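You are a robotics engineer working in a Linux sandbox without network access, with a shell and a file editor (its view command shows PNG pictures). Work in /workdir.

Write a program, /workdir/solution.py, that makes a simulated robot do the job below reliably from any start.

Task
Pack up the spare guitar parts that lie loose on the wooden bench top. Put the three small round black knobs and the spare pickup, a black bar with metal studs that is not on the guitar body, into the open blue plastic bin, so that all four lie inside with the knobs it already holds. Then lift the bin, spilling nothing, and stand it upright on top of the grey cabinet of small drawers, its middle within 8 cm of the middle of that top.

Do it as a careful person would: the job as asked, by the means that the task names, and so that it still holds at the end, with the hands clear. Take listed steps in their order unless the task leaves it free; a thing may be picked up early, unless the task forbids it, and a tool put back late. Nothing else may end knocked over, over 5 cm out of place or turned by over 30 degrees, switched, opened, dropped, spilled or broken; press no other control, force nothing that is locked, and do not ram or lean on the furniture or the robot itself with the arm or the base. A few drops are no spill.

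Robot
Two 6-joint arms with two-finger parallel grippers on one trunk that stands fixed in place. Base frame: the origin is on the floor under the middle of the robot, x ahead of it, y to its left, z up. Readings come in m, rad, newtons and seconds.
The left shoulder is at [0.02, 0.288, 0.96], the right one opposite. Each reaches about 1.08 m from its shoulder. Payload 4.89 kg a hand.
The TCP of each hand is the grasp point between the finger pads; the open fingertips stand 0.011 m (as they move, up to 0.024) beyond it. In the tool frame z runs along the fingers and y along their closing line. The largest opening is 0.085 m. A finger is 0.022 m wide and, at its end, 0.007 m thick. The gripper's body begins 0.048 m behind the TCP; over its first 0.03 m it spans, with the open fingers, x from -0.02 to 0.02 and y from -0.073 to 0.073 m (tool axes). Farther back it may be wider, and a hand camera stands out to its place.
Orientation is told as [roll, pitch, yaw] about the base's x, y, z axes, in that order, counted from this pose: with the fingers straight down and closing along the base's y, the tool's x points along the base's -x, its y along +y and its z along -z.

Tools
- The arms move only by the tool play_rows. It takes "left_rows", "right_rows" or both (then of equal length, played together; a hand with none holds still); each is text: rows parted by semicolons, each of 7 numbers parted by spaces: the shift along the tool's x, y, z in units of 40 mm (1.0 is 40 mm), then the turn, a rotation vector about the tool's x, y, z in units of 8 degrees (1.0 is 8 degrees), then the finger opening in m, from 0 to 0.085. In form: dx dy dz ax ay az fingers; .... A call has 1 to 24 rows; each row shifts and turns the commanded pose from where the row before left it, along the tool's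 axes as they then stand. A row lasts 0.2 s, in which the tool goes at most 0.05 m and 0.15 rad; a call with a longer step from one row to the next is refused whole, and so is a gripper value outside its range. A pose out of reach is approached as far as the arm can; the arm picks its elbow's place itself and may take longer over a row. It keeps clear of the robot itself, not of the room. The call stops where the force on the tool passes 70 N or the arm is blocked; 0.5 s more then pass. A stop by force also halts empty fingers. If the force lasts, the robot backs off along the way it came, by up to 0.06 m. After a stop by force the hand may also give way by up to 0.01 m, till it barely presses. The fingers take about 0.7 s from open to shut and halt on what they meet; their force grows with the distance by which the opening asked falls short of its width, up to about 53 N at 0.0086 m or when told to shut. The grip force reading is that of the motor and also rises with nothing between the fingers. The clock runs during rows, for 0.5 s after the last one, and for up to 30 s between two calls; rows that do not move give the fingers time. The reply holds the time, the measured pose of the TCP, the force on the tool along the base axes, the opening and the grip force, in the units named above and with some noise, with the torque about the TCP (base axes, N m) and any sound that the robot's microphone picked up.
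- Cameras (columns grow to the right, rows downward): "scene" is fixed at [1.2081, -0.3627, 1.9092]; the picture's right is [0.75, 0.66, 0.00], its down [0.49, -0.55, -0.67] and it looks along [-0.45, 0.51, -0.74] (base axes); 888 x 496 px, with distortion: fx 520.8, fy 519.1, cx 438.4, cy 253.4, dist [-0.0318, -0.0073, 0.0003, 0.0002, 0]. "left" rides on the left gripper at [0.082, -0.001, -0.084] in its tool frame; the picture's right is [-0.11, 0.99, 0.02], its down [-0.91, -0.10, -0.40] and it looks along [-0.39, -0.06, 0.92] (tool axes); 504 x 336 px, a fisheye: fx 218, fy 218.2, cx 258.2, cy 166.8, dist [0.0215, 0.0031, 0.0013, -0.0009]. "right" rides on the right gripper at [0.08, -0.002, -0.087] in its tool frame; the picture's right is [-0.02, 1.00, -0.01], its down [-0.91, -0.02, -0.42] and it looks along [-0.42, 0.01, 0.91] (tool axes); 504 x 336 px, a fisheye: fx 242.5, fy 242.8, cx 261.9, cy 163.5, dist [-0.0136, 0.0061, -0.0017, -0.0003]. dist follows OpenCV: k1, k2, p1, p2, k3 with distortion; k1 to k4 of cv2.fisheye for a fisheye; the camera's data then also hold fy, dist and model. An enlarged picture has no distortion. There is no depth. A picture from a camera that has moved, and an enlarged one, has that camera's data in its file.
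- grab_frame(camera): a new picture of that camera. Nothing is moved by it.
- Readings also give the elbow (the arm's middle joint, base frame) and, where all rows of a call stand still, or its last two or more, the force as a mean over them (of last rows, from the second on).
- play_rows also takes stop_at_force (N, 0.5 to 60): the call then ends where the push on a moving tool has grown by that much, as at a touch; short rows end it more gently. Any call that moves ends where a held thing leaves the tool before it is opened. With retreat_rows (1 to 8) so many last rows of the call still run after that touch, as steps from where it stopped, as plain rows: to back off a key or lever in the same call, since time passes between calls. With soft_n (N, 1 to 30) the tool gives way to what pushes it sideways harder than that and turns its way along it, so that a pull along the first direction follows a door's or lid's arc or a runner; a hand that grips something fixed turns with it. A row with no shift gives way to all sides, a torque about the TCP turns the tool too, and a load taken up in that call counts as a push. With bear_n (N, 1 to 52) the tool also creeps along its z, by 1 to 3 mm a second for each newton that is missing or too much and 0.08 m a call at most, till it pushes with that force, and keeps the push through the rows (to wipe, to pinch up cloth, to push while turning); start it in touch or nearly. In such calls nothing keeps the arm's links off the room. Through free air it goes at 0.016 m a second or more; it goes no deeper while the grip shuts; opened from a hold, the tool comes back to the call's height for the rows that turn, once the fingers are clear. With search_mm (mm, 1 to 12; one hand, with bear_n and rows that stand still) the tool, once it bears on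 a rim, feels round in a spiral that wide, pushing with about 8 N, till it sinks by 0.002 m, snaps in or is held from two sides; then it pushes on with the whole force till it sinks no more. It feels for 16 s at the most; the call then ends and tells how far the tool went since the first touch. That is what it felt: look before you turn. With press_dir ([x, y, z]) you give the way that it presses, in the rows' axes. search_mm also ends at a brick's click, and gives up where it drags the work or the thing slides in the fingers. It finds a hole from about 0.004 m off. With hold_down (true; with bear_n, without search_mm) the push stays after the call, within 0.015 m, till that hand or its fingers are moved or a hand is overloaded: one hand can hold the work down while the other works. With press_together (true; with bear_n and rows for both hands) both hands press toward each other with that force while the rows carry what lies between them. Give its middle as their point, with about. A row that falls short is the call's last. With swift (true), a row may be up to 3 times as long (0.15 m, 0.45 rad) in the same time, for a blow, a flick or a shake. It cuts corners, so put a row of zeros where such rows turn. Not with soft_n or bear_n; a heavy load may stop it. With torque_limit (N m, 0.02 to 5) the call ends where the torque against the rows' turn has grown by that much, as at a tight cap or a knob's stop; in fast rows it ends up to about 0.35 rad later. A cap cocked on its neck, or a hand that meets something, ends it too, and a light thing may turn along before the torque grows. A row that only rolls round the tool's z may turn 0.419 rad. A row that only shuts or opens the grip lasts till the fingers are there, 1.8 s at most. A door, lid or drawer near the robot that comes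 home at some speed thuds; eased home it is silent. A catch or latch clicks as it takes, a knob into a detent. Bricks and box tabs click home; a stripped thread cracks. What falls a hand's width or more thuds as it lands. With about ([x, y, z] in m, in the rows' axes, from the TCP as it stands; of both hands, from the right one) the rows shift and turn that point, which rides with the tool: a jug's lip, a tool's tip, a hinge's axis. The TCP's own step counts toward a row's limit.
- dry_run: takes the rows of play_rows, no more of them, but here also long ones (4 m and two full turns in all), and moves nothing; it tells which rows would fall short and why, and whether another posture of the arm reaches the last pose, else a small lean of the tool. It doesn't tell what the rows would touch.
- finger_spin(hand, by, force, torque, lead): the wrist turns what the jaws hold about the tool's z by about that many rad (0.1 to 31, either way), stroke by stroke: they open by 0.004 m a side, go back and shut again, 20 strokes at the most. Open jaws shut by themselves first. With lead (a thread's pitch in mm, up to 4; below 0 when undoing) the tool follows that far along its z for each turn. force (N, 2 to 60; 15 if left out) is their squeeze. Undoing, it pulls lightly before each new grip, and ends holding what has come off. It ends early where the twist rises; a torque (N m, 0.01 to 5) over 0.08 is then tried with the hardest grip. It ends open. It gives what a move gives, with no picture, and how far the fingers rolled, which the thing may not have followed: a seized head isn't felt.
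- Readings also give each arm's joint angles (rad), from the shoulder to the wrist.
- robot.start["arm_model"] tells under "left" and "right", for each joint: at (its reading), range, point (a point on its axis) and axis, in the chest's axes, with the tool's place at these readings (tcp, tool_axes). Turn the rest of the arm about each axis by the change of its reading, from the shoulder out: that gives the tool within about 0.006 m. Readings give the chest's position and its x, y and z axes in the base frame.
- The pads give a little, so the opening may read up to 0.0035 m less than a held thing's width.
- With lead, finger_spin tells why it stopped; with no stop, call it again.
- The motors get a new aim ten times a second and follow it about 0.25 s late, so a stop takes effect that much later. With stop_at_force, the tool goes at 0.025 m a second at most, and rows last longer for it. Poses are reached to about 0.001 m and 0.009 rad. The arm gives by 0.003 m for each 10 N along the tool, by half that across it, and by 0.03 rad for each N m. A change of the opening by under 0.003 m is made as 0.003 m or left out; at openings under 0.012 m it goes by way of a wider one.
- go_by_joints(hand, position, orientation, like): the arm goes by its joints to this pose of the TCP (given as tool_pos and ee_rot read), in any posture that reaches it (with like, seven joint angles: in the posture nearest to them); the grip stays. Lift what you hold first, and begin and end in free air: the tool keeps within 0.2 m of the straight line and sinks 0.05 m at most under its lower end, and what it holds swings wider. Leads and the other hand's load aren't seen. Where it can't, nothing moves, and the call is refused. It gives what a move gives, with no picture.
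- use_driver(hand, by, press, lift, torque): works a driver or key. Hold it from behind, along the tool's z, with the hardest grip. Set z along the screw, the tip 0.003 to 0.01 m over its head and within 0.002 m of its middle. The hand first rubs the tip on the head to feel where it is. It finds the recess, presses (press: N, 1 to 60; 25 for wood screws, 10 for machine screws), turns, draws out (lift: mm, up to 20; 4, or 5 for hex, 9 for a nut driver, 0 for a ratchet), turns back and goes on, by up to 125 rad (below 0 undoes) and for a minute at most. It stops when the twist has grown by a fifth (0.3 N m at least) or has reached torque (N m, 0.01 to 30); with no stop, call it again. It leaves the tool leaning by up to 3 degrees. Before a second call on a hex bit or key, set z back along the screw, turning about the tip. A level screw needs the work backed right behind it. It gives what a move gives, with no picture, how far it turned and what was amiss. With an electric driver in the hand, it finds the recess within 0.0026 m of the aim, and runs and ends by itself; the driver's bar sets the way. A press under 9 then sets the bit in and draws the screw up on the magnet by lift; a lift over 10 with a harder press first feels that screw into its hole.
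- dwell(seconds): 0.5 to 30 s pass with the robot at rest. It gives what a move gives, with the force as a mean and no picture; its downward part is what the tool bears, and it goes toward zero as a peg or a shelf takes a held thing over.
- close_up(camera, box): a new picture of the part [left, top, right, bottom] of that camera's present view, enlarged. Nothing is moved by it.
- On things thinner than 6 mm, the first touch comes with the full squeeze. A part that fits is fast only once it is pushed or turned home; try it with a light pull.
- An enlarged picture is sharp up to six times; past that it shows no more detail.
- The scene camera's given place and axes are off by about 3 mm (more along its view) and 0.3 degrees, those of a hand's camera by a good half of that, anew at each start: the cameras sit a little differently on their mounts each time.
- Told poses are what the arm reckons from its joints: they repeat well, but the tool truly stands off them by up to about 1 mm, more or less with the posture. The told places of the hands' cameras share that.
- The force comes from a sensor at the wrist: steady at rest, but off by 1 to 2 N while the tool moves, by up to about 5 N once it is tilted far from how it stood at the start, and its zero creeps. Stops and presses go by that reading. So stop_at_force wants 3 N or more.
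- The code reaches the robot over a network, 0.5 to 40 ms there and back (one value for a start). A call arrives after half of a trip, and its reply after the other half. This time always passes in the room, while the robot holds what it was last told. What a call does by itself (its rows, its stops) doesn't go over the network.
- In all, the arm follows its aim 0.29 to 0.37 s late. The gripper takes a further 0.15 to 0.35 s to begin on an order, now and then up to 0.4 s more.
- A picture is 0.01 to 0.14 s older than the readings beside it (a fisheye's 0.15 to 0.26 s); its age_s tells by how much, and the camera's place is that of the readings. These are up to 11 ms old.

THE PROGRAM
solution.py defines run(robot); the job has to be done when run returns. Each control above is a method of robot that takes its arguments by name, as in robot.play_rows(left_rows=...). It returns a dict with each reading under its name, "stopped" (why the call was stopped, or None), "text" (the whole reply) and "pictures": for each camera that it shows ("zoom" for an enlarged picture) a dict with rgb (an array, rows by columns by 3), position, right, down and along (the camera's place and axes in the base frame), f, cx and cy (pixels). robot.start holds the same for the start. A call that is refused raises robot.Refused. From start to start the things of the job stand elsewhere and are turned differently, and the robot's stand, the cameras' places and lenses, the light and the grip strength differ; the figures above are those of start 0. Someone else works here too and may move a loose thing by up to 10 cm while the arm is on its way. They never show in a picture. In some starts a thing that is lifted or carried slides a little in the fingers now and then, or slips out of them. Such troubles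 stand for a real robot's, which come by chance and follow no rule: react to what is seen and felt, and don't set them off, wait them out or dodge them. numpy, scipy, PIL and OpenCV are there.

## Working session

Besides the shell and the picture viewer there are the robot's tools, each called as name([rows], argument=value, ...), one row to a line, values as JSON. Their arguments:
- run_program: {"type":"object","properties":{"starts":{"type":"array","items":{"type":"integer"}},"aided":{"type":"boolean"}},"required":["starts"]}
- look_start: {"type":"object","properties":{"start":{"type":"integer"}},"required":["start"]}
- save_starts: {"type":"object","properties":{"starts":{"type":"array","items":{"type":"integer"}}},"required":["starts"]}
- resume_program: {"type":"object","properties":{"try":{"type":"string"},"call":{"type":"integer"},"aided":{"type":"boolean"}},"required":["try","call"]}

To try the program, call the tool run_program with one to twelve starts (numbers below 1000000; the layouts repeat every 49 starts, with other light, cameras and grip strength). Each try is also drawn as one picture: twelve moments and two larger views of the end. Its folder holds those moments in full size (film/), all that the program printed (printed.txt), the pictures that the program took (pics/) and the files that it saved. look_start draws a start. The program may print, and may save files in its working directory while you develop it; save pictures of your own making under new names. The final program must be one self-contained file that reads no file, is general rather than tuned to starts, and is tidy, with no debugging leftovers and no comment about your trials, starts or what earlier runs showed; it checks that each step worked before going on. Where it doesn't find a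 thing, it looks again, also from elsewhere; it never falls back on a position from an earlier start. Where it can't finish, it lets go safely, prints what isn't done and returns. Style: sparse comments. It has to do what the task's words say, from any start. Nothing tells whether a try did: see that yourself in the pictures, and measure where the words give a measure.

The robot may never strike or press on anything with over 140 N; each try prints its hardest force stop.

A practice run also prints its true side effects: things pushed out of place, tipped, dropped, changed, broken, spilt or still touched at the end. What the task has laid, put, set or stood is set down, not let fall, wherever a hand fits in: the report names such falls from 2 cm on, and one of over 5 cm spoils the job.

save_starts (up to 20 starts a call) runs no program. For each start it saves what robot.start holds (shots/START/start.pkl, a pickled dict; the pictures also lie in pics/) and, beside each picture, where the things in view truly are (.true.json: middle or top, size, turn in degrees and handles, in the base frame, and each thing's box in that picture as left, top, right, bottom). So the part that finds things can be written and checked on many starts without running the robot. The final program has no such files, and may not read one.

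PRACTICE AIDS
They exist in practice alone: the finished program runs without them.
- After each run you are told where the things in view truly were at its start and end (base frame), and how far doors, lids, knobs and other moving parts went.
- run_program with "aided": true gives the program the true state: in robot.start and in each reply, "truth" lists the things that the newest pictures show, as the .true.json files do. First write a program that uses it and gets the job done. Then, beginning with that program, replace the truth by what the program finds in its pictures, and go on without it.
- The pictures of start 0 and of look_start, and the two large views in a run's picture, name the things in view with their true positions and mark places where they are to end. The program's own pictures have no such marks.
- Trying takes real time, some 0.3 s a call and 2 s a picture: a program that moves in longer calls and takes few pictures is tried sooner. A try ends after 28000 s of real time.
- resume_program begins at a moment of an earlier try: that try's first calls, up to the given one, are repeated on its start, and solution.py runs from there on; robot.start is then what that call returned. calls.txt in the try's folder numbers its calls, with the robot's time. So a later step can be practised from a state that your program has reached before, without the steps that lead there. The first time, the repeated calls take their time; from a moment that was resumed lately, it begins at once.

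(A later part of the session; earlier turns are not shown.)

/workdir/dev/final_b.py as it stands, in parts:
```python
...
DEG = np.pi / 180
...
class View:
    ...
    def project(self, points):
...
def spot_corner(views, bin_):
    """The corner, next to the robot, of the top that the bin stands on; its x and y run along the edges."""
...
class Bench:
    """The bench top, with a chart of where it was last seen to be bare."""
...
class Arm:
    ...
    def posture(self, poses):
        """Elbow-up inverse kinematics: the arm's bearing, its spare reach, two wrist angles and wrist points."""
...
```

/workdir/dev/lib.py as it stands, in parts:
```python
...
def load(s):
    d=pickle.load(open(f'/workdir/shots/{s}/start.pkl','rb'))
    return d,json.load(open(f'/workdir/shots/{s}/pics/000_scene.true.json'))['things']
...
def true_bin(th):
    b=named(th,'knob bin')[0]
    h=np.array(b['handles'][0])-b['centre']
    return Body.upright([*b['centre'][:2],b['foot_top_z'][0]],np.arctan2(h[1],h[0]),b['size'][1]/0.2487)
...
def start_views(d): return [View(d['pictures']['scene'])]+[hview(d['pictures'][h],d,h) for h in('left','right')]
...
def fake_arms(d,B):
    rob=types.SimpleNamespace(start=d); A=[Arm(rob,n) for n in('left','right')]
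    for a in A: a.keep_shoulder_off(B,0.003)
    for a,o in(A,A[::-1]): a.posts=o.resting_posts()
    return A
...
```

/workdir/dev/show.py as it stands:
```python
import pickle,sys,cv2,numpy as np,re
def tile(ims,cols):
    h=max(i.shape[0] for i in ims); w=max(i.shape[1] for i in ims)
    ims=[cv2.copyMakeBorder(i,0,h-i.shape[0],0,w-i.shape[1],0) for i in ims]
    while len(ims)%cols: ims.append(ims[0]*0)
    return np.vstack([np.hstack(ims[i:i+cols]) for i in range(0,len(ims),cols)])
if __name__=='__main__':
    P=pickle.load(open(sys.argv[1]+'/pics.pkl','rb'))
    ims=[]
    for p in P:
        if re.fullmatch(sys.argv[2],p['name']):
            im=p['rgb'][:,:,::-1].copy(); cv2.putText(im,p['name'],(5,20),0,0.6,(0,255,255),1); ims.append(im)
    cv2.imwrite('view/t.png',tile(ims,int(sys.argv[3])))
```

```bash
cd /workdir && cat src/50_job.py
```

```text
# ---------------------------------------------------------------- the job

class Job:
    def __init__(self, robot):
        self.robot = robot
        self.arms = [Arm(robot, "left"), Arm(robot, "right")]
        self.bin = self.bench = self.cabinet = self.contents = None
        self.bin_in_doubt = self.shelved = False
        self.to_pack = Counter(knob=3, pickup=1)
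        self.lost = Counter()  # parts that left the hand and were not seen in the bin
        self.unseen = Counter()  # those of them that left it over the bin
        self.unconfirmed = Counter()  # those of them that did not turn up on the bench either
        self.under_way = None  # the kind of part that was taken up and is not yet counted
        self.taken_from = None  # the pose and opening with which the held thing can be put back
        self.leads, self.dismissed, self.failed_picks, self.failed_carries = [], [], [], []
        self.surveys = 0
        self.room_before_loss = self.room_before_fall = None  # the bare bench before a part, or the bin, fell
        self.clearance = 0.04  # of the carried bin over the cabinet

    # ---- moving and looking

    @property
    def safe_height(self):
        return self.bin.foot[2] + BIN_RIM * self.bin.scale + 0.035

    @property
    def cabinet_top(self):
        return self.cabinet.to_world(UP * CABINET_HEIGHT)

    @property
    def bin_on_bench(self):
        return self.bin.foot[2] < self.bench.height + CABINET_HEIGHT / 2

    def use(self, arm):
        self.arm = arm
        for other in self.arms:
            if other is not arm and np.linalg.norm(other.pose[:3] - other.rest_pose[:3]) > 0.02:
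                other.travel(other.rest_pose, self.safe_height)

    def in_reach(self, points):
        return np.min([level_distance(points, arm.base) for arm in self.arms], axis=0) < 0.92

    def scene(self, trust=1.0):
        return View(self.robot.grab_frame(camera="scene")["pictures"]["scene"], trust=trust)

    def look_at(self, target, distance, radius, direction=-UP):
        height = self.safe_height + 0.025
        options = [(*arm.viewpoint(target, direction, distance, height), arm) for arm in self.arms]
        cost, pose, arm = min(options, key=lambda option: option[0] + 0.15 * (option[2] is not self.arm))
        if np.isinf(cost):
            raise Setback("no camera can be brought to a place that has to be seen")
        self.use(arm)
        arm.opening = 0.085
        arm.travel(pose, height)
        return arm.zoom(target, radius)

    def overviews(self):
        """Pictures from all three cameras, first as the hands stand and then from other places."""
        yield [self.scene()] + [arm.look() for arm in self.arms]
        for turn, lean in ((0, 20), (35, 25), (-35, 25)):
            for arm in sorted(self.arms, key=lambda arm: arm is not self.arm):
                arm.travel(np.array([0.5, arm.side * 0.28, arm.base[2] + 0.42, turn * DEG, lean * DEG, 0]), 0)
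            yield [self.scene()] + [arm.look() for arm in self.arms]

    def withdraw(self):
        """Raise the hand over the bin's rim, and take it out from under the shelf if it is at the cabinet."""
        arm = self.arm
        if arm.from_cabinet(arm.pose) < 0:
            arm.try_go(*arm.way_out(arm.pose, self.safe_height + 0.01), step=0.02)
        else:
            arm.try_go(arm.way_to(arm.pose, self.safe_height)[0], step=0.015)

    # ---- getting to know the place

    def lay_out(self, corner, margin):
        self.bench = Bench(corner)
        for arm, other in zip(self.arms, self.arms[::-1]):
            arm.keep_shoulder_off(self.bench, margin)
            other.posts = arm.resting_posts()

    def find_bench(self):
        for views in self.overviews():
            bin_ = spot_bin(views)
            corner = bin_ and spot_corner(views, bin_)
            if corner:
                break
        else:
            raise Setback("the blue bin was not found on a bench")
        self.bin = bin_
        self.lay_out(corner, 0.025)
        self.bench.update(self.look_at(corner.to_world([0.25, 0.18, 0]), 0.4, 0.28), bin_)
        bin_.foot[2] = corner.foot[2] = self.feel_bench()
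        self.bin = fit_bin(views, bin_, PLACE_AND_SCALE, (0.03, 0.02, 0.01))[0]
        self.lay_out(spot_corner(views, self.bin) or corner, 0.003)
        self.measure_bin(PLACE_AND_SCALE)

    def feel_bench(self):
        arm, spots = self.arm, self.bench.chart.points[::8, ::8].reshape(-1, 3)
        poses = np.hstack([spots + UP * tip_length(0.02), np.zeros_like(spots)])
        merit = np.min([self.bench.room()(spots), 0.4 * distance_to_bin(self.bin, spots) - 0.02,
                        2 * arm.slack(poses)], axis=0)
        if merit.max() < 0.025:
            raise Setback("no bare spot was seen on the bench")
        pose = poses[merit.argmax()]
        arm.opening = 0.02
        arm.travel(shifted(pose, UP * 0.09), self.safe_height)
        if arm.feel_down(shifted(pose, -UP * 0.08)) < 0.002:
            raise Setback("the bench top was not felt")
        height = arm.pose[2] - tip_length(arm.width)
        self.withdraw()
        return height

    def find_cabinet(self):
        views = []
        ahead = self.bench.corner.yaw
        for arm in self.arms:
            self.use(arm)
            for swing, turn in ((-25, 35), (20, 10), (0, 60), (0, -20)):
                place = arm.base + 0.45 * heading(ahead + (40 + arm.side * swing) * DEG)
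                direction = unit(heading(ahead + (45 + arm.side * turn) * DEG) - 0.7 * UP)
                target = at_height(place, self.bench.height + 0.5) + 0.5 * direction
                cost, pose = arm.viewpoint(target, direction, 0.5, self.bench.height + 0.39)
                if np.isinf(cost):
                    continue
                arm.opening = 0.085
                arm.travel(pose, self.safe_height)
                views.append(arm.look())
                cabinet = len(views) > 1 and spot_cabinet(views[-2:], self.bench, self.bin.scale)
                if cabinet:
                    close = arm.zoom(cabinet.to_world(UP * CABINET_HEIGHT / 2), 0.33)
                    cabinet, share = fit_cabinet(views[-2:] + [close, self.scene()], cabinet, PLACE_AND_SCALE)
                    if share > 0.6:
                        self.cabinet = self.arms[0].cabinet = self.arms[1].cabinet = cabinet
                        return
        raise Setback("the drawer cabinet was not found")

    def spot_bin_again(self):
        found = next(filter(None, map(spot_bin, self.overviews())), None)
        if not found:
            raise Setback("the bin was not found standing anywhere")
        levels = [self.bench.height] + ([self.cabinet_top[2]] if self.cabinet else [])
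        level = min(levels, key=lambda z: abs(z - found.foot[2]))
        self.bin = Body.upright(at_height(found.foot, level), found.yaw, self.bin.scale)

    def measure_bin(self, free=PLACE):
        """Look into the bin from above; returns the area of its floor that is newly covered."""
        for _ in range(4):
            view = self.look_at(self.bin.to_world([-0.01, 0, BIN_RIM]), 0.28, 0.19)
            expected, seen = self.bin, track_bin([view], self.bin, free)
            if not seen:
                self.spot_bin_again()
                continue
            self.bin = seen
            if displacement(seen, expected) < 0.03:
                break
        else:
            raise Setback("the bin was not seen standing on the bench")
        self.bin_in_doubt = False
        self.bench.update(view, self.bin)
        before, self.contents = self.contents, bin_contents(view, self.bin)
        return 0.0 if before is None else newly_covered(before, self.contents)

    # ---- finding the parts

    def parts_in(self, view, middle, radius):
        plan = Plan(at_height(middle, self.bench.height), radius, 0.002)
        allowed = (self.bench.from_edge(plan.points) > -0.01) & (distance_to_bin(self.bin, plan.points) > 0)
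        allowed &= sample(bin_silhouette(view, self.bin), view.project(plan.points)) < 0.5
        return spot_parts(view, plan, allowed, self.bin.scale)

    def scan(self, middle, distance, radius, direction=-UP):
        view = self.look_at(middle, distance, radius, direction)
        self.bench.update(view, self.bin)
        room, missing = self.bench.room(unseen_is_free=True), self.to_pack & self.lost
        parts = [with_credit_for_place(part, room, self.room_before_loss if missing[part.kind] else None)
                 for part in self.parts_in(view, middle, radius * 1.1) if self.in_reach(part.body.foot)]
        self.leads += parts
        return parts

    def survey(self):
        steps = np.arange((0.15, 0.06, 0.24)[self.surveys % 3], 1.2, 0.28)
        spots = self.bench.corner.to_world(combinations(steps, steps, [0]))
        before_cabinet = self.cabinet.to_local(spots)[:, 1] < -CABINET_Y - 0.25
        self.surveys += 1
        self.leads, self.dismissed = [], []
        for spot in sorted(spots[self.in_reach(spots) & before_cabinet], key=lambda spot: -self.arm.side * spot[1]):
            self.scan(spot, 0.44, 0.27)
        if self.surveys > 1:
            self.scan_round_bin()

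    def scan_round_bin(self):
        sides = self.bin.to_world(heading(np.arange(4) * np.pi / 2) * [BIN_X + 0.05, BIN_Y + 0.05, 0])
        for spot in sides[self.in_reach(sides)]:
            self.scan(spot, 0.38, 0.2, 0.15 * unit(self.bin.foot - spot) - UP)

    def check_for_spill(self):
        """Take on again any part that has come to lie beside the bin since it fell."""
        self.leads, self.dismissed = [], []
        self.scan_round_bin()
        spilled = {lead.kind for lead in self.leads
                   if lead.score > SURE and self.room_before_fall(lead.body.foot) > 0.006}
        self.to_pack.update(spilled)
        if not spilled:
            self.room_before_fall = None

    def forget(self, place):
        self.leads = [lead for lead in self.leads if level_distance(lead.body.foot, place) > 0.02]

    def follow_leads(self, kind, known):
        """Look closely at the likeliest places until one more part of this kind is certain."""
        for _ in range(6):
            passed = self.dismissed + [part.body.foot for part in known]
            leads = [lead for lead in self.leads if lead.kind == kind and lead.score > WORTH_A_LOOK
                     and all(level_distance(lead.body.foot, place) > 0.015 for place in passed)]
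            if not leads:
                break
            place = max(leads, key=by_score).body.foot
            self.forget(place)
            for direction in (-UP, 0.25 * unit(self.bin.foot - place) - UP):
                near = [part for part in self.scan(place, 0.32, 0.13, direction)
                        if part.kind == kind and level_distance(part.body.foot, place) < 0.04
                        and all(level_distance(part.body.foot, other.body.foot) > 0.015 for other in known)]
                if near and max(near, key=by_score).score > SURE:
                    return max(near, key=by_score)
            self.dismissed += [place] + [part.body.foot for part in near]
            self.forget(place)
        return None

    def loose_parts(self):
        """The parts that are still to be packed, each as just seen from near."""
        found = []
        for attempt in range(4):
            if attempt or not self.leads:
                self.survey()
            for kind, count in self.to_pack.items():
                for _ in range(count):
                    part = self.follow_leads(kind, found)
                    if not part:
                        break
                    found.append(part)
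                    yield part
            if found:
                return

    # ---- packing the parts

    def transfer_for(self, part, bin_):
        room, floor_room = self.bench.room(), BIN_FLOOR.room(~self.contents)
        transfers = [plan_transfer(arm, part, bin_, room, floor_room, self.failed_picks) for arm in self.arms]
        return min(transfers, key=lambda transfer: transfer.cost + 0.2 * (transfer.arm is not self.arm))

    def pack_next_part(self):
        """Pack a part that is easy to bring over; where none is, try to stand the bin better first."""
        transfers = []
        for part in self.loose_parts():
            transfers.append(self.transfer_for(part, self.bin))
            if transfers[-1].cost < EASY_TRANSFER:
                break
        if not transfers:
            if self.to_pack - self.unseen:
                raise Impasse("no more loose parts were found")
            self.unconfirmed, self.to_pack = +self.to_pack, Counter()
            return
        cost, arm, part, pose = min(transfers, key=by_cost)
        tries = sum(level_distance(failed, part.body.foot) < 0.025 for failed in self.failed_picks)
        if tries > 1 and tries % 2 == 0 and self.drag_clear(part):
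            return
        if cost >= EASY_TRANSFER and self.shift_bin(
                part.body.foot, lambda bin_: self.transfer_for(part, bin_).cost < min(cost - 1.5, 7)):
            return
        if pose is None:
            raise Setback(f"a {part.kind} lies where no hand can take it to the bin")
        self.use(arm)
        self.pick(part, pose)
        self.put_in_bin(part.kind, world_to_tool(pose, part_hull(part)))

    def drag_clear(self, part):
        """Slide a part away from what keeps the fingers from it; tells whether a hand could get at it."""
        self.bench.clear(part_hull(part))
        drags = [plan_drag(arm, part, self.bin, self.bench.room()) for arm in self.arms]
        cost, arm, start, end = min(drags, key=by_cost)
        if np.isinf(cost):
            return False
        self.failed_picks.append(start)
        self.use(arm)
        arm.opening = 0
        arm.travel(arm.over(start, self.safe_height), self.safe_height)
        if arm.feel_down(shifted(start, -0.008 * UP), force=3) < 0.002:
            raise Setback(f"the {part.kind} was not felt where it was seen")
        arm.try_go(at_height(end, arm.pose[2]), step=0.004, bear_n=4)
        self.withdraw()
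        return True

    def holds(self, kind):
        return self.arm.width > 0.6 * PINCHES[kind].width * self.bin.scale

    def pick(self, part, pose):
        arm, place = self.arm, part.body.foot
        arm.opening = 0.085
        arm.travel(arm.over(pose, self.safe_height), self.safe_height)
        near = [other for other in self.parts_in(arm.zoom(place, 0.09), place, 0.06)
                if other.kind == part.kind and level_distance(other.body.foot, place) < 0.012
                and abs(np.sin(other.body.yaw - part.body.yaw)) < 0.15]
        if not near:
            self.failed_picks.append(pose)
            raise Setback(f"the {part.kind} is not where it was seen")
        pose = shifted(pose, 0.7 * (max(near, key=by_score).body.foot - place))
        above = arm.over(pose, self.safe_height)
        opening = arm.opening = pick_opening(part)
        arm.go(above)
        if arm.feel_down(pose) > 0.004:
            self.failed_picks.append(pose)
            raise Setback(f"the fingers met something on the way down to the {part.kind}")
        self.taken_from = pose, opening
        if arm.grip(0) > opening - 0.011 or not self.holds(part.kind):
            self.failed_picks.append(pose)
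            raise Setback(f"the {part.kind} was not gripped")
        self.under_way = part.kind
        self.forget(place)
        self.bench.clear(part_hull(part))
        arm.go(above, step=0.03)

    def put_in_bin(self, kind, held):
        arm, failed = self.arm, []
        floor_room = BIN_FLOOR.room(~self.contents)
        opening = max(PINCHES[kind].width * self.bin.scale, arm.width) + RELEASE_PLAY
        for _ in range(6):
            pose = plan_release(arm, kind, held, opening, self.bin, floor_room, failed).pose
            if pose is None:
                break
            arm.travel(arm.over(pose, self.safe_height - 0.01), self.safe_height - 0.01)
            moved = moved_bin([arm.look([held]), self.scene(FAR_TRUST)], self.bin)
            if moved:
                self.bin = moved
                continue
            short = arm.feel_down(pose, force=3)
            if not self.holds(kind):
                raise Setback(f"the {kind} slipped out of the fingers")
            if short < 0.006 + 0.003 * len(failed):
                self.release(opening)
                return
            failed.append(pose)
            self.withdraw()
        raise Setback(f"the {kind} could not be lowered into the bin")

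    def count_part(self):
        """Count the part that was taken up if it left the hand at the bin and the bin has gained it."""
        at_bin = distance_to_bin(self.bin, at_height(self.arm.pose[:3], self.bench.height)) < 0.04
        room_before = self.bench.room()
        gained = self.measure_bin()
        kind, self.under_way = self.under_way, None
        x, y, _ = PINCHES[kind].half_size
        if not at_bin or gained < 1.5 * x * y:
            self.lost[kind] += 1
            self.unseen[kind] += at_bin
            self.leads, self.room_before_loss = [], room_before
            raise Setback(f"the {kind} has not arrived in the bin")
        self.to_pack[kind] -= 1

    # ---- moving the bin

    def grip_bin(self, arm, start):
        """Pinch the bin's wall; returns the force reading without its weight."""
        self.use(arm)
        arm.opening = WALL_OPENING
        if self.bin_on_bench:
            arm.travel(arm.over(start, self.safe_height), self.safe_height)
        else:
            outside, *way_in = arm.way_out(start, self.safe_height + 0.01)[::-1]
            arm.travel(outside, self.safe_height)
            arm.go(*way_in, step=0.0125, stop_at_force=12)
        if arm.feel_down(start) > 0.005:
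            raise Setback("the fingers met something on the way down to the bin's rim")
        unloaded = arm.upward_force()
        self.taken_from = start, WALL_OPENING
        if not 0.0005 < arm.grip(0) < 0.009:
            raise Setback("the bin's wall was not gripped")
        if moved_bin([arm.look(), self.scene(FAR_TRUST)], self.bin):
            raise Setback("the bin is not where it was seen")
        return unloaded

    def carry_bin(self, carry, height):
        """Take the bin by its rim, carry it with its foot at this height and set it down by touch."""
        _, arm, start, end = carry
        self.failed_carries.append(start)
        unloaded = self.grip_bin(arm, start)
        raised = shifted(start, UP * (height - self.bin.foot[2]))
        arm.go(shifted(start, UP * 0.025), step=0.012)
        if unloaded - arm.upward_force() < 1:
            raise Setback("the bin did not come up with the hand")
        way = arm.route([raised, at_height(end, raised[2])], 0.025)
        arm.go(raised, way[-12:][0], step=0.025)
        if not arm.try_go(way[-1], step=0.0125, stop_at_force=12):
            self.clearance = min(self.clearance + 0.015 * bool(arm.reading["stopped"]), 0.07)
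            raise Setback("the bin did not arrive over its place")
        if arm.feel_down(shifted(end, -UP * 0.025), force=6) < 0.002:
            raise Setback("nothing was felt under the bin")
        arm.settle()
        self.bin = moved_with(self.bin, start, end)
        self.failed_carries.clear()
        self.release(WALL_OPENING)

    def shift_bin(self, goal, is_better):
        """Move the bin to a clear place on the bench that passes the test; tells whether there was one."""
        bin_, steps = self.bin, np.arange(-0.4, 0.41, 0.02)
        now = np.array([*bin_.foot, bin_.yaw])
        stands = now + combinations(steps, steps, [0], np.arange(-180, 180, 15) * DEG)
        room = self.bench.room()(bin_footprints(stands, bin_.scale)).min(1)
        base = min((arm.base for arm in self.arms), key=lambda base: level_distance(base, goal))
        effort = (abs(level_distance(stands, base) - 0.64) + 0.3 * level_distance(stands, now)
                  + 0.03 * abs(stands[:, 3] - now[3]) + 0.15 * shortfall(room, 0.03))
        stands, effort = stands[room > 0.008], effort[room > 0.008]
        parts = [part_hull(lead) for lead in self.leads if lead.score > SURE and self.to_pack[lead.kind]]
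        if parts:
            from_parts = spatial.KDTree(np.vstack(parts)).query(bin_footprints(stands, bin_.scale))[0].min(1)
            effort += 0.5 * shortfall(from_parts, 0.08)
        stands = stands[np.argsort(effort)]
        for _ in range(24):
            if not len(stands):
                break
            stand = stands[0]
            way = bin_footprints(np.linspace(now, stand, 12)[2:], bin_.scale)
            blocked = (self.bench.room(unseen_is_free=True)(way) < 0.005) & (self.bench.from_edge(way) > 0.015)
            height = bin_.foot[2] + (0.07 if blocked.any() else 0.03)
            carry = min((plan_carry(arm, bin_, stand[None], np.zeros(1), height, self.failed_carries)
                         for arm in self.arms), key=by_cost)
            if carry.start is not None and is_better(Body.upright(stand[:3], stand[3], bin_.scale)):
                self.carry_bin(carry, height)
                self.measure_bin()
                return True
            stands = stands[level_distance(stands, stand) + 0.08 * abs(wrap(stands[:, 3] - stand[3])) > 0.06]
        return False

    def shelve_bin(self):
        def best_carry(bin_):
            return min((plan_shelving(arm, bin_, height, self.failed_carries) for arm in self.arms), key=by_cost)

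        height = self.cabinet_top[2] + self.clearance
        carry = best_carry(self.bin)
        if carry.cost >= EASY_CARRY and self.bin_on_bench and self.shift_bin(
                self.cabinet_top, lambda bin_: best_carry(bin_).cost < carry.cost - 1):
            return
        if carry.start is None:
            raise Setback("no grip takes the bin to the middle of the cabinet")
        self.carry_bin(carry, height)

    def check_shelved(self):
        """Look at the bin on the cabinet, and move it again if it stands too far from the middle."""
        top = self.cabinet_top
        across = unit((top - self.arm.base) * [1, 1, 0])
        for aside in (0, 0.5, -0.5):
            direction = across + aside * np.cross(UP, across) - 0.5 * UP
            views = [self.look_at(top + UP * BIN_RIM / 2, 0.5, 0.26, direction), self.scene(FAR_TRUST)]
            seen = track_bin(views, self.bin) or track_bin(views[:1], self.bin)
            if seen:
                break
        else:
            self.spot_bin_again()
            raise Setback("the bin was not seen standing upright on the cabinet")
        self.bin = seen
        self.shelved = level_distance(seen.foot, top) < 0.068
        if not self.shelved:
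            self.shelve_bin()

    # ---- the whole

    def release(self, opening):
        self.arm.grip(opening)
        self.taken_from = None
        self.withdraw()

    def let_go(self):
        """Put back whatever is held and take the hand away."""
        arm = self.arm
        if self.taken_from:
            pose, opening = self.taken_from
            had_bin = opening == WALL_OPENING
            if not arm.shut_on_nothing and np.linalg.norm(arm.pose[:3] - pose[:3]) > 0.01:
                if level_distance(arm.pose, pose) > 0.01:
                    self.withdraw()
                    arm.try_go(*arm.way_to(arm.over(pose, self.safe_height), self.safe_height), step=0.025)
                arm.feel_down(at_height(arm.pose, pose[2]))
                if had_bin and not arm.shut_on_nothing:
                    arm.settle()
            if had_bin and arm.shut_on_nothing:
                self.room_before_fall = self.room_before_fall or self.bench.room()
            self.release(opening)
        elif self.bin:
            self.withdraw()

    def next_step(self):
        if self.contents is None:
            self.find_bench()
        elif self.cabinet is None:
            self.find_cabinet()
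        elif self.under_way:
            self.count_part()
        elif not self.bin_on_bench:
            self.check_shelved()
        elif self.bin_in_doubt:
            self.measure_bin()
        elif any(self.to_pack.values()):
            self.pack_next_part()
        elif self.room_before_fall:
            self.check_for_spill()
        else:
            self.shelve_bin()

    def work(self):
        setbacks = Counter()
        for _ in range(MOST_STEPS):
            try:
                self.next_step()
            except (Setback, self.robot.Refused) as setback:
                print(f"Setback: {setback}.")
                self.let_go()
                self.bin_in_doubt = True
                setbacks[str(setback)] += 1
                if isinstance(setback, Impasse) or setbacks[str(setback)] > MOST_REPEATS:
                    return
            if self.shelved:
                return

    def report(self):
        undone = [f"{count} {kind}(s) not in the bin" for kind, count in self.to_pack.items() if count]
        if not self.shelved:
            undone.append("the bin does not stand in the middle of the cabinet's top")
        for kind, count in self.unconfirmed.items():
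            print(f"Not confirmed: {count} {kind}(s) let go over the bin, but seen neither in it nor on the bench.")
        print(f"Not done: {'; '.join(undone)}." if undone else "The bin is packed and stands on the cabinet.")


def run(robot):
    job = Job(robot)
    try:
        job.work()
    finally:
        job.let_go()
        job.report()
```

```bash
cd /workdir && tail -45 runs/059_start104/calls.txt | cut -c1-220
```

```text
153 295.9 s play_rows
154 296.9 s dwell
155 296.9 s grab_frame
156 297.0 s grab_frame
157 302.4 s play_rows
158 304.1 s play_rows
159 305.5 s play_rows
160 308.3 s play_rows
161 311.1 s play_rows
162 312.1 s dwell
163 312.1 s grab_frame
164 312.1 s close_up
165 322.8 s play_rows
166 328.8 s play_rows
167 331.8 s play_rows
168 335.8 s play_rows
169 336.9 s dwell
170 338.7 s play_rows
171 339.7 s dwell
172 339.7 s grab_frame
173 339.8 s grab_frame
174 341.5 s play_rows
175 342.6 s dwell
176 348.1 s play_rows
177 351.7 s play_rows
178 362.1 s play_rows
179 364.5 s play_rows
180 370.0 s play_rows
181 372.4 s play_rows
182 376.9 s play_rows
183 378.4 s play_rows
184 380.5 s play_rows
185 381.4 s play_rows
186 383.4 s play_rows
187 385.0 s play_rows
188 387.1 s play_rows
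189 388.8 s play_rows
190 389.6 s play_rows
191 390.5 s play_rows
192 391.4 s play_rows
193 393.2 s play_rows
194 394.1 s play_rows
195 395.0 s play_rows
196 396.3 s play_rows
197 397.1 s play_rows
```

View /workdir/runs/059_start104/film.png

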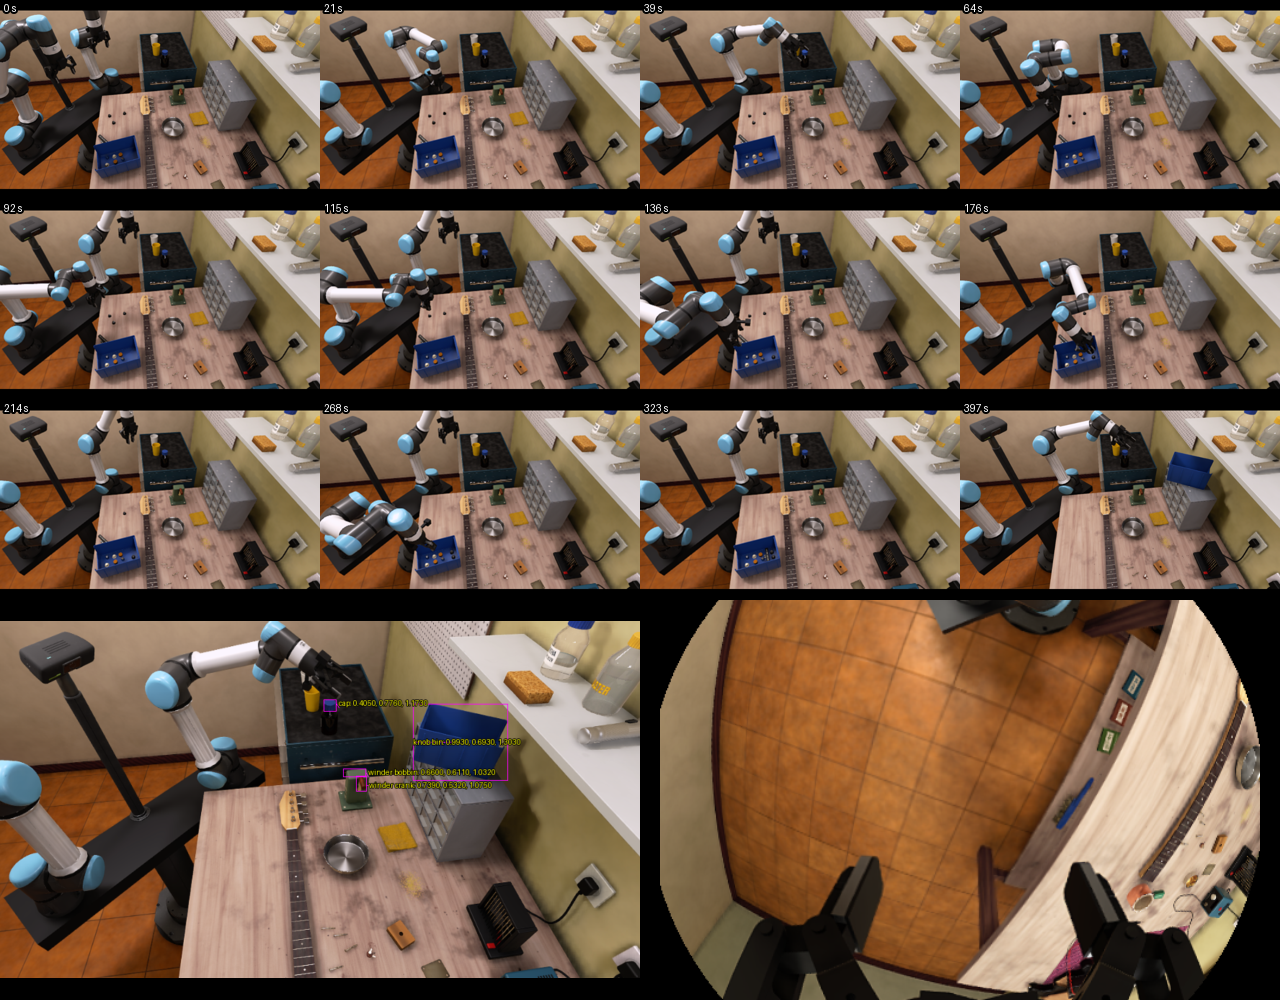

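```bash
cd /workdir && cat /tmp/probe.py; cat > solution.py <<'EOF'
import numpy as np
def run(robot):
    s = robot.start
    print(s["text"][:900])
    print(s["stopped"])
EOF
cat src/22_bench.py
```

```text
import time, numpy as np
def run(robot):
    r=robot.start
    for n in ('left','right'):
        if r[n+'_width']<0.05: print(n,r['clock'],r[n+'_tool_pos'],r[n+'_ee_rot'],r[n+'_width'],r[n+'_force'],r[n+'_torque'],r['stopped']); hand=n
    last=None
    for i in range(8):
        T=robot.grab_frame(camera='scene')['truth']
        b=[t for t in T if t['name']=='knob bin'][0]
        ks=[t for t in T if t['name'].endswith(' knob') and 'control' not in t['name']]
        row=(tuple(np.round(b['centre'],3)),b['tilt'],[t['tilt'] for t in ks])
        if row!=last: print(i,np.array(row[0]),*row[1:])
        last=row
        time.sleep(0.1)
# ---------------------------------------------------------------- seeing the bench

class Plan:
    """A square grid on a level plane, on which pictures are laid out as seen from above."""

    def __init__(self, middle, half, cell):
        self.middle, self.cell, self.count = np.array(middle, float), cell, int(half / cell)
        steps = np.arange(-self.count, self.count + 1) * cell
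        self.points = grid(steps, steps, [0])[:, :, 0] + self.middle

    def picture(self, view):
        pixels = view.project(self.points)
        spread = 0.4 * self.cell / view.pixel_size(self.middle)
        return sample(blur(view.rgb, spread) if spread > 0.6 else view.rgb, pixels), view.sees(pixels)

    def room(self, free):
        """A function for the distance from points to the nearest cell that is not free; negative inside those."""
        distances = self.cell * (ndimage.distance_transform_edt(free) - ndimage.distance_transform_edt(~free))
        distances = distances.astype(np.float32)
        return lambda points: sample(distances, (points - self.middle)[..., 1::-1] / self.cell + self.count)


def large_patches(mask, cells):
    labels, _ = ndimage.label(mask)
    return (labels > 0) & (np.bincount(labels.ravel())[labels] >= cells)


def compare_with_wood(rgb, where):
    """Brightness relative to the wood that prevails in `where`, and the distance from its tint."""
    light = rgb[..., :2].mean(-1) + 1
    wood = np.median(rgb[where & (light >= np.percentile(light[where], 55))], axis=0)
    tint = (rgb + 2) / (rgb + 2).sum(-1, keepdims=True) - wood / wood.sum()
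    return light / wood[:2].mean(), np.linalg.norm(tint, axis=-1)


def wood_in(view, plan, where):
    rgb, seen = plan.picture(view)
    if (seen & where).sum() < 1500:
        return np.zeros_like(seen)
    light, tint = compare_with_wood(rgb, seen & where)
    return seen & (light > 0.6) & (light < 1.5) & (tint < 0.045)


def corner_contour(view, corner):
    local, directions = edge_samples([[(0, 0, 0), (0.3, 0, 0)], [(0, 0, 0), (0, 0.3, 0)]], 0.008)
    return local, view.edge_normals(corner.to_world(local), directions @ rotation(corner.angles).T)


def spot_corner(views, bin_):
    """The corner, next to the robot, of the top that the bin stands on; its x and y run along the edges."""
    plan = Plan(bin_.foot, 0.95, 0.005)
    near_bin = np.linalg.norm(plan.points - bin_.foot, axis=-1) < 0.4
    near_robot = np.linalg.norm(plan.points[..., :2], axis=-1) < np.linalg.norm(bin_.foot[:2]) + 0.25
    wood = (np.sum([wood_in(view, plan, near_bin) for view in views], axis=0) >= 2) & near_robot
    points = plan.points[large_patches(ndimage.binary_opening(wood, disc(3)), 1200)]
    if len(points) < 2000:
        return None

    def edge(angle):
        depth = points @ heading(angle)
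        start = np.percentile(depth, 0.3)
        return start * heading(angle), (abs(depth - start) < 0.012).sum()

    away = np.arctan2(points[:, 1].mean(), points[:, 0].mean())
    yaw = max(away + np.arange(-90, 0, 0.5) * DEG, key=lambda a: edge(a)[1] + edge(a + np.pi / 2)[1])
    corner = Body.upright(edge(yaw)[0] + edge(yaw + np.pi / 2)[0] + UP * bin_.foot[2], yaw, 1.0)
    return fit_to_edges(views, corner, corner_contour, colour_edge_strength, [0, 1, 3], (0.025, 0.012))[0]


class Bench:
    """The bench top, with a chart of where it was last seen to be bare."""

    def __init__(self, corner):
        self.corner, self.height = corner, corner.foot[2]
        self.chart = Plan(corner.to_world([0.35, 0.35, 0]), 0.85, 0.002)
        self.on_top = self.from_edge(self.chart.points) > 0
        self.bare, self.charted = np.zeros_like(self.on_top), np.zeros_like(self.on_top)

    def from_edge(self, points):
        return self.corner.to_local(points)[..., :2].min(-1)

    def update(self, view, bin_):
        rgb, seen = self.chart.picture(view)
        behind_bin = sample(bin_silhouette(view, bin_), view.project(self.chart.points)) > 0
        seen = ndimage.binary_erosion(seen & ~behind_bin, iterations=5)
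        if (seen & self.on_top).sum() > 500:
            light, tint = compare_with_wood(rgb, seen & self.on_top)
            steps = cv2.morphologyEx(np.log(rgb + 15), cv2.MORPH_GRADIENT, disc(1)).max(-1)
            things = large_patches(seen & ((steps > 0.2) | (light < 0.35) | (tint > 0.08)), 40)
            self.bare[seen] = (self.on_top & ~things)[seen]
            self.charted |= seen
        self.bare |= self.on_top & ~seen & (distance_to_bin(bin_, self.chart.points) < 0.015)

    def clear(self, points):
        for point in points:
            self.bare |= self.on_top & (level_distance(self.chart.points, point) < 0.016)

    def room(self, unseen_is_free=False):
        unseen = self.on_top & ~self.charted
        return self.chart.room(large_patches(self.bare | (unseen & unseen_is_free), 4000))
```

resume_program(try="059_start104", call=184)

```text
start 104: the program ran to its end; ended at 381 s after 0 calls; force stops 0; side effects: none; picture: runs/060_start104/film.png
truly, at the start (base frame, m): control knob middle [0.445, 0.083, 0.922], turned 98.0 degrees; knob bin middle [0.702, -0.097, 0.981], turned -35.0 degrees; control knob middle [0.37, 0.107, 0.922], turned 101.0 degrees; control knob middle [0.444, 0.196, 0.922], turned -116.0 degrees; spare pickup middle [0.501, -0.068, 0.923], turned -2.0 degrees; parts cabinet top top [1.013, 0.713, 1.236], turned -45.0 degrees
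truly, at the end (base frame, m): control knob middle [0.907, 0.672, 1.249], turned 81.0 degrees; knob bin middle [0.993, 0.693, 1.303], turned 104.0 degrees; control knob middle [0.896, 0.712, 1.249], turned 104.0 degrees; control knob middle [0.919, 0.64, 1.249], turned -34.0 degrees; spare pickup middle [0.951, 0.663, 1.25], turned 102.0 degrees; winder crank middle [0.739, 0.532, 1.075], turned to 0.0 degrees (shut 0.0, open 360.0); winder bobbin middle [0.66, 0.611, 1.032], turned to 0.0 degrees (shut 0.0, open 360.0); cap middle [0.405, 0.776, 1.173], turned -94.0 degrees
truly, parts that move: E tuning key turns from 0 (shut) to 360 (open) degrees: -0 at the start, -0 to -0 on the way, -0 at the end; A tuning key turns from 0 (shut) to 360 (open) degrees: -0 at the start, -0 to -0 on the way, -0 at the end; D tuning key turns from 0 (shut) to 360 (open) degrees: -0 at the start, -0 to -0 on the way, -0 at the end; G tuning key turns from 0 (shut) to 360 (open) degrees: -0 at the start, -0 to -0 on the way, -0 at the end; winder crank turns from 0 (shut) to 360 (open) degrees: 0 at the start, 0 to 0 on the way, 0 at the end; winder bobbin turns from 0 (shut) to 360 (open) degrees: 0 at the start, 0 to 0 on the way, 0 at the end; top third parts cabinet drawer slides from 0 (shut) to 134 (open) mm: 0 at the start, 0 to 0 on the way, 0 at the end; top second parts cabinet drawer slides from 0 (shut) to 134 (open) mm: 0 at the start, 0 to 0 on the way, 0 at the end
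clock: 380.5
left_tool_pos: [0.6292, 0.5383, 1.4193]
left_ee_rot: [0.033, -1.047, 0.22]
left_force: [1.4, -0.3, -0.8]
left_torque: [0.1, 0.09, 0.01]
left_width: 0.0848
left_grip_force: 0.1
left_joint angles: [-0.539, -0.206, 0.0, 1.576, 2.4, 1.328, -0.164]
left_elbow: [-0.0111, 0.3688, 1.376]
right_tool_pos: [0.375, -0.5665, 1.4615]
right_ee_rot: [-0.002, -0.001, -0.436]
right_force: [-0.2, 0.3, -0.2]
right_torque: [-0.05, -0.03, -0.01]
right_width: 0.0848
right_grip_force: 0.0
right_joint angles: [-0.829, -0.017, 0.0, 0.642, 0.627, 1.573, -0.393]
right_elbow: [0.0599, -0.41, 1.3849]
left joints allow a turn about the tool's z of: [2.793, -3.142]
the left upper arm leant on something, up to 82 N
chest position: [-0.001, 0.0005, 0.96]
chest axes: [[1.0, 0.0, 0.0011], [0.0, 1.0, -0.0006], [-0.0011, 0.0006, 1.0]]
hardest press of base, trunk or arm so far: 83 N
stops so far: 3
stopped in ro
stopped in row 2 (left hand): the arm was blocked (upper arm on something outside); the commanded pose is now the measured one
```

save_starts(starts=[104])

```text
shots/104: start.pkl, pics/000_scene.true.json, pics/000_right.true.json, pics/000_left.true.json
```

```bash
cd /workdir && cat dev/lib.py; ls dev; ls runs/059_start104/film; cat dev/trace.py; cat build.sh; ls shots | wc -l
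```

```text
import glob,pickle,json,time,sys,types
sys.path.insert(0,'/workdir/dev')
from show import tile
_src=''.join(open(f).read() for f in sorted(glob.glob('/workdir/src/*.py')))
open('/tmp/sol.py','w').write(_src); sys.path.insert(0,'/tmp'); sys.dont_write_bytecode=True
from sol import *
import sol
np.set_printoptions(suppress=True,linewidth=200)
def load(s):
    d=pickle.load(open(f'/workdir/shots/{s}/start.pkl','rb'))
    return d,json.load(open(f'/workdir/shots/{s}/pics/000_scene.true.json'))['things']
def named(th,n): return [t for t in th if t['name']==n]
def true_bin(th):
    b=named(th,'knob bin')[0]
    h=np.array(b['handles'][0])-b['centre']
    return Body.upright([*b['centre'][:2],b['foot_top_z'][0]],np.arctan2(h[1],h[0]),b['size'][1]/0.2487)
def true_cab(th):
    c=named(th,'parts cabinet top')[0]; k=c['size'][0]/0.41
    return Body.upright(np.array(c['top'])-UP*k*0.317,c['yaw']*DEG,k)
def err(a,b): return '%s yaw %.1f s %.3f'%(((a.foot-b.foot)*1000).round(1),wrap(a.yaw-b.yaw)/DEG,a.scale-b.scale)
def tpose(d,h):
    r=d[h+'_ee_rot']; return np.array([*d[h+'_tool_pos'],r[2],-r[1],r[0]])
def hview(pic,d,h):
    f=finger_points(d[h+'_width']); p=tpose(d,h)
    return View(pic,[tool_to_world(p,c) for c in (f,f*[1,-1,1],combinations([-0.02,0.02],[-0.04,0.04],[-0.048,-0.08]))])
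def start_views(d): return [View(d['pictures']['scene'])]+[hview(d['pictures'][h],d,h) for h in('left','right')]
def rpics(run):
    P=pickle.load(open(f'/workdir/runs/{run}/pics.pkl','rb'))
    for p in P: p['rgb']=cv2.imdecode(p['rgb'],1)
    return P
def pview(p): return View(p) if p['cam']=='scene' else hview(p,p['state'],p['cam'])
def show(ims,cols=4,k=1.0):
    im=tile([np.clip(i,0,255).astype(np.uint8) for i in ims],cols)
    if k!=1: im=cv2.resize(im,None,fx=k,fy=k,interpolation=cv2.INTER_AREA)
    cv2.imwrite('/workdir/view/t.png',im[:,:,::-1])
RUNS=[(int(r.split('start')[1]),r.split('/')[-1]) for r in sorted(glob.glob('/workdir/runs/00[67]_*')) if r[-7:]!='_start6']
def fake_arms(d,B):
    rob=types.SimpleNamespace(start=d); A=[Arm(rob,n) for n in('left','right')]
    for a in A: a.keep_shoulder_off(B,0.003)
    for a,o in(A,A[::-1]): a.posts=o.resting_posts()
    return A
def true_parts(th,z,k):
    return [Part(kind,Body.upright([*t['centre'][:2],z],t['yaw']*DEG,k),2,True) for kind,n in(('knob','control knob'),('pickup','spare pickup')) for t in named(th,n)]
def unplain(x):
    if isinstance(x,(tuple,list)) and len(x)==4 and isinstance(x[0],str) and x[0]=='B': return Body(np.array(x[1]),np.array(x[2]),x[3])
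    if isinstance(x,dict): return {k:unplain(v) for k,v in x.items()}
    if isinstance(x,list): return [unplain(v) for v in x]
    return x
def snaps(run):
    S=unplain(pickle.load(open(f'/workdir/runs/{run}/snap.pkl','rb')))
    for s in S:
        B=Bench(s['corner']); n=B.bare.size
        B.bare=np.unpackbits(s['bare'])[:n].reshape(B.bare.shape)>0; B.charted=np.unpackbits(s['charted'])[:n].reshape(B.bare.shape)>0
        s['bench']=B; s['leads']=[Part(*(list(l)+[True])[:4]) for l in s['leads']]
    return S
a.py
base.py
e1.py
e2.py
e3.py
e4.py
e5.py
ed.py
end.py
final_a.py
final_b.py
g1.py
g2.py
g3.py
g4.py
g5.py
g6.py
last2.py
lib.py
rec.py
resume.py
show.py
t1.py
t10.py
t11.py
t12.py
t13.py
t14.py
t15.py
t16.py
t17.py
t18.py
t19.py
t2.py
t20.py
t21.py
t22.py
t23.py
t24.py
t3.py
t30.py
t31.py
t4.py
t5.py
t6.py
t7.py
t8.py
t9.py
trace.py
v.py
watch.py
x_dry.py
x_grip.py
x_sag.py
00_0s.png
01_21s.png
02_39s.png
03_64s.png
04_92s.png
05_115s.png
06_136s.png
07_176s.png
08_214s.png
09_268s.png
10_323s.png
11_397s.png
LOG=[]
def log(*a): LOG.append(' '.join(str(x) for x in a))
def fmt(x):
    if isinstance(x,Body): return 'B(%s y%.1f s%.3f)'%(x.foot.round(4),wrap(x.yaw)/DEG,x.scale)+(' t%s'%(x.angles[1:]/DEG).round(1) if x.angles[1:].any() else '')
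    if isinstance(x,np.ndarray): return ('%s%s'%(x[:3].round(4),(wrap(x[3:])/DEG).round(0))) if x.shape==(6,) else str(x.round(3)) if x.size<5 else '.'
    if isinstance(x,(float,np.floating)): return '%.5g'%x
    if isinstance(x,Part): return '%s[%.3f %.3f %.0f]%.2f'%(x.kind[0],*x.body.foot[:2],x.body.yaw/DEG,x.score)
    if isinstance(x,list) and x and isinstance(x[0],Part): x=[p for p in sorted(x,key=by_score)[::-1] if p.score>0.9]
    if isinstance(x,(tuple,list)): return '('+' '.join(fmt(y) for y in x[:8])+')'
    if isinstance(x,Arm): return x.name
    return str(x) if isinstance(x,(str,int,bool,np.bool_,type(None))) else '.'
def traced(owner,name,rec,args=True):
    f=owner[name] if isinstance(owner,dict) else getattr(owner,name)
    def g(*a,**k):
        old=rec.tag; rec.tag=old+'/'+name; t=time.process_time()
        try: r=f(*a,**k)
        except Exception as e: log('%5.0f p%d'%(rec.state['clock'],len(rec.pics)),rec.tag,'!!',e); raise
        else: log('%5.0f p%d'%(rec.state['clock'],len(rec.pics)),rec.tag,fmt(a) if args else '','->',fmt(r),'cpu %.1f'%(time.process_time()-t) if time.process_time()-t>2 else ''); return r
        finally: rec.tag=old
    if isinstance(owner,dict): owner[name]=g
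    else: setattr(owner,name,g)
def run(robot):
    rec=Rec(robot); SN=[]
    for n in vars(Job).copy():
        if callable(getattr(Job,n)) and n not in('__init__','work','next_step','use','scene','look_at','overviews','holds','parts_in','lay_out','loose_parts','in_reach','forget','follow_leads','withdraw','release','report'): traced(Job,n,rec,n not in('pick','carry_bin','transfer_for'))
    for n in('feel_down','grip','upward_force','settle'): traced(Arm,n,rec)
    for n in('plan_shelving','fit_cabinet'): traced(globals(),n,rec,False)
    job=Job(rec); f=track_bin; g=Job.next_step
    def refit(views,b,*a):
        r=f(views,b,*a)
        log('        bin',*([fmt(r),'d %.4f overlap %.2f share %.2f'%(displacement(r,b),blue_overlap(views,r),fit_bin(views,r,[0,1,3],(0.004,))[1]),err(r,true_bin(rec.truth)) if rec.truth and named(rec.truth,'knob bin') else ''] if r else ['!! not seen'])); return r
    def step(s):
        if s.bench: SN.append(dict(clock=rec.state['clock'],bin=s.bin,corner=s.bench.corner,bare=np.packbits(s.bench.bare),charted=np.packbits(s.bench.charted),cabinet=s.cabinet,contents=s.contents,leads=list(s.leads),failed_picks=list(s.failed_picks),poses=[a.pose for a in s.arms]))
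        g(s)
    globals()['track_bin']=refit; Job.next_step=step
    try: job.work()
    finally:
        job.let_go(); job.report()
        rec.save(); open('log.txt','w').write('\n'.join(LOG)+'\n')
        def plain(x): return ('B',x.foot,x.angles,x.scale) if isinstance(x,Body) else {k:plain(v) for k,v in x.items()} if isinstance(x,dict) else [plain(v) for v in x] if isinstance(x,(list,tuple)) else x
        pickle.dump(plain(SN),open('snap.pkl','wb'))
#!/bin/sh
cd /workdir
if [ "$1" = final ]; then cat src/*.py > solution.py; else cat src/*.py dev/rec.py dev/trace.py $1 > solution.py; fi
python -c "import ast;ast.parse(open('solution.py').read())" && wc -l solution.py
40
```

```bash
cd /workdir && cat > /tmp/a.py <<'EOF'
import sys; sys.path.insert(0,'/workdir/dev')
from lib import *
d,th=load(104)
print([t['name'] for t in th])
for t in th:
    if 'bench' in t['name']: print(t)
V=start_views(d)
b=true_bin(th); print(b.foot,b.scale)
c=spot_corner(V,b); print(c.foot,c.yaw/DEG)
B=Bench(c); A=fake_arms(d,B)
for a in A: print(a.name,a.base,a.last_bearing/DEG, np.linalg.norm((c.foot-a.base)[:2]))
p=np.array([0.6292,0.5383,1.4193,0.22,1.047,0.033]); print(A[0].posture(p).bearing/DEG,0.539/DEG)
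im=cv2.imread('/workdir/runs/059_start104/film/11_397s.png'); print(im.shape)
px=V[0].project(c.foot); print(px)
k=im.shape[1]/V[0].rgb.shape[1]
x,y=(px*k).astype(int)
crop=im[max(y-110,0):y+60,x-90:x+130]; crop=cv2.resize(crop,None,fx=4,fy=4,interpolation=cv2.INTER_CUBIC)
cv2.imwrite('/workdir/view/t.png',crop)
EOF
python /tmp/a.py
```

```text
['control knob', 'knob bin', 'control knob', 'control knob', 'spare pickup', 'parts cabinet top']
[ 0.702 -0.097  0.913] 1.0132689987937273
[0.13850167 0.21683578 0.913     ] -44.93732209004994
left [0.0598 0.4203 0.9599] 22.0 0.21815508932079522
right [ 0.0598 -0.4197  0.9599] 110.0 0.6413826845451691
31.07792845262888 30.882425157551374
(400, 640, 3)
[282.48967862 236.1612602 ]
```

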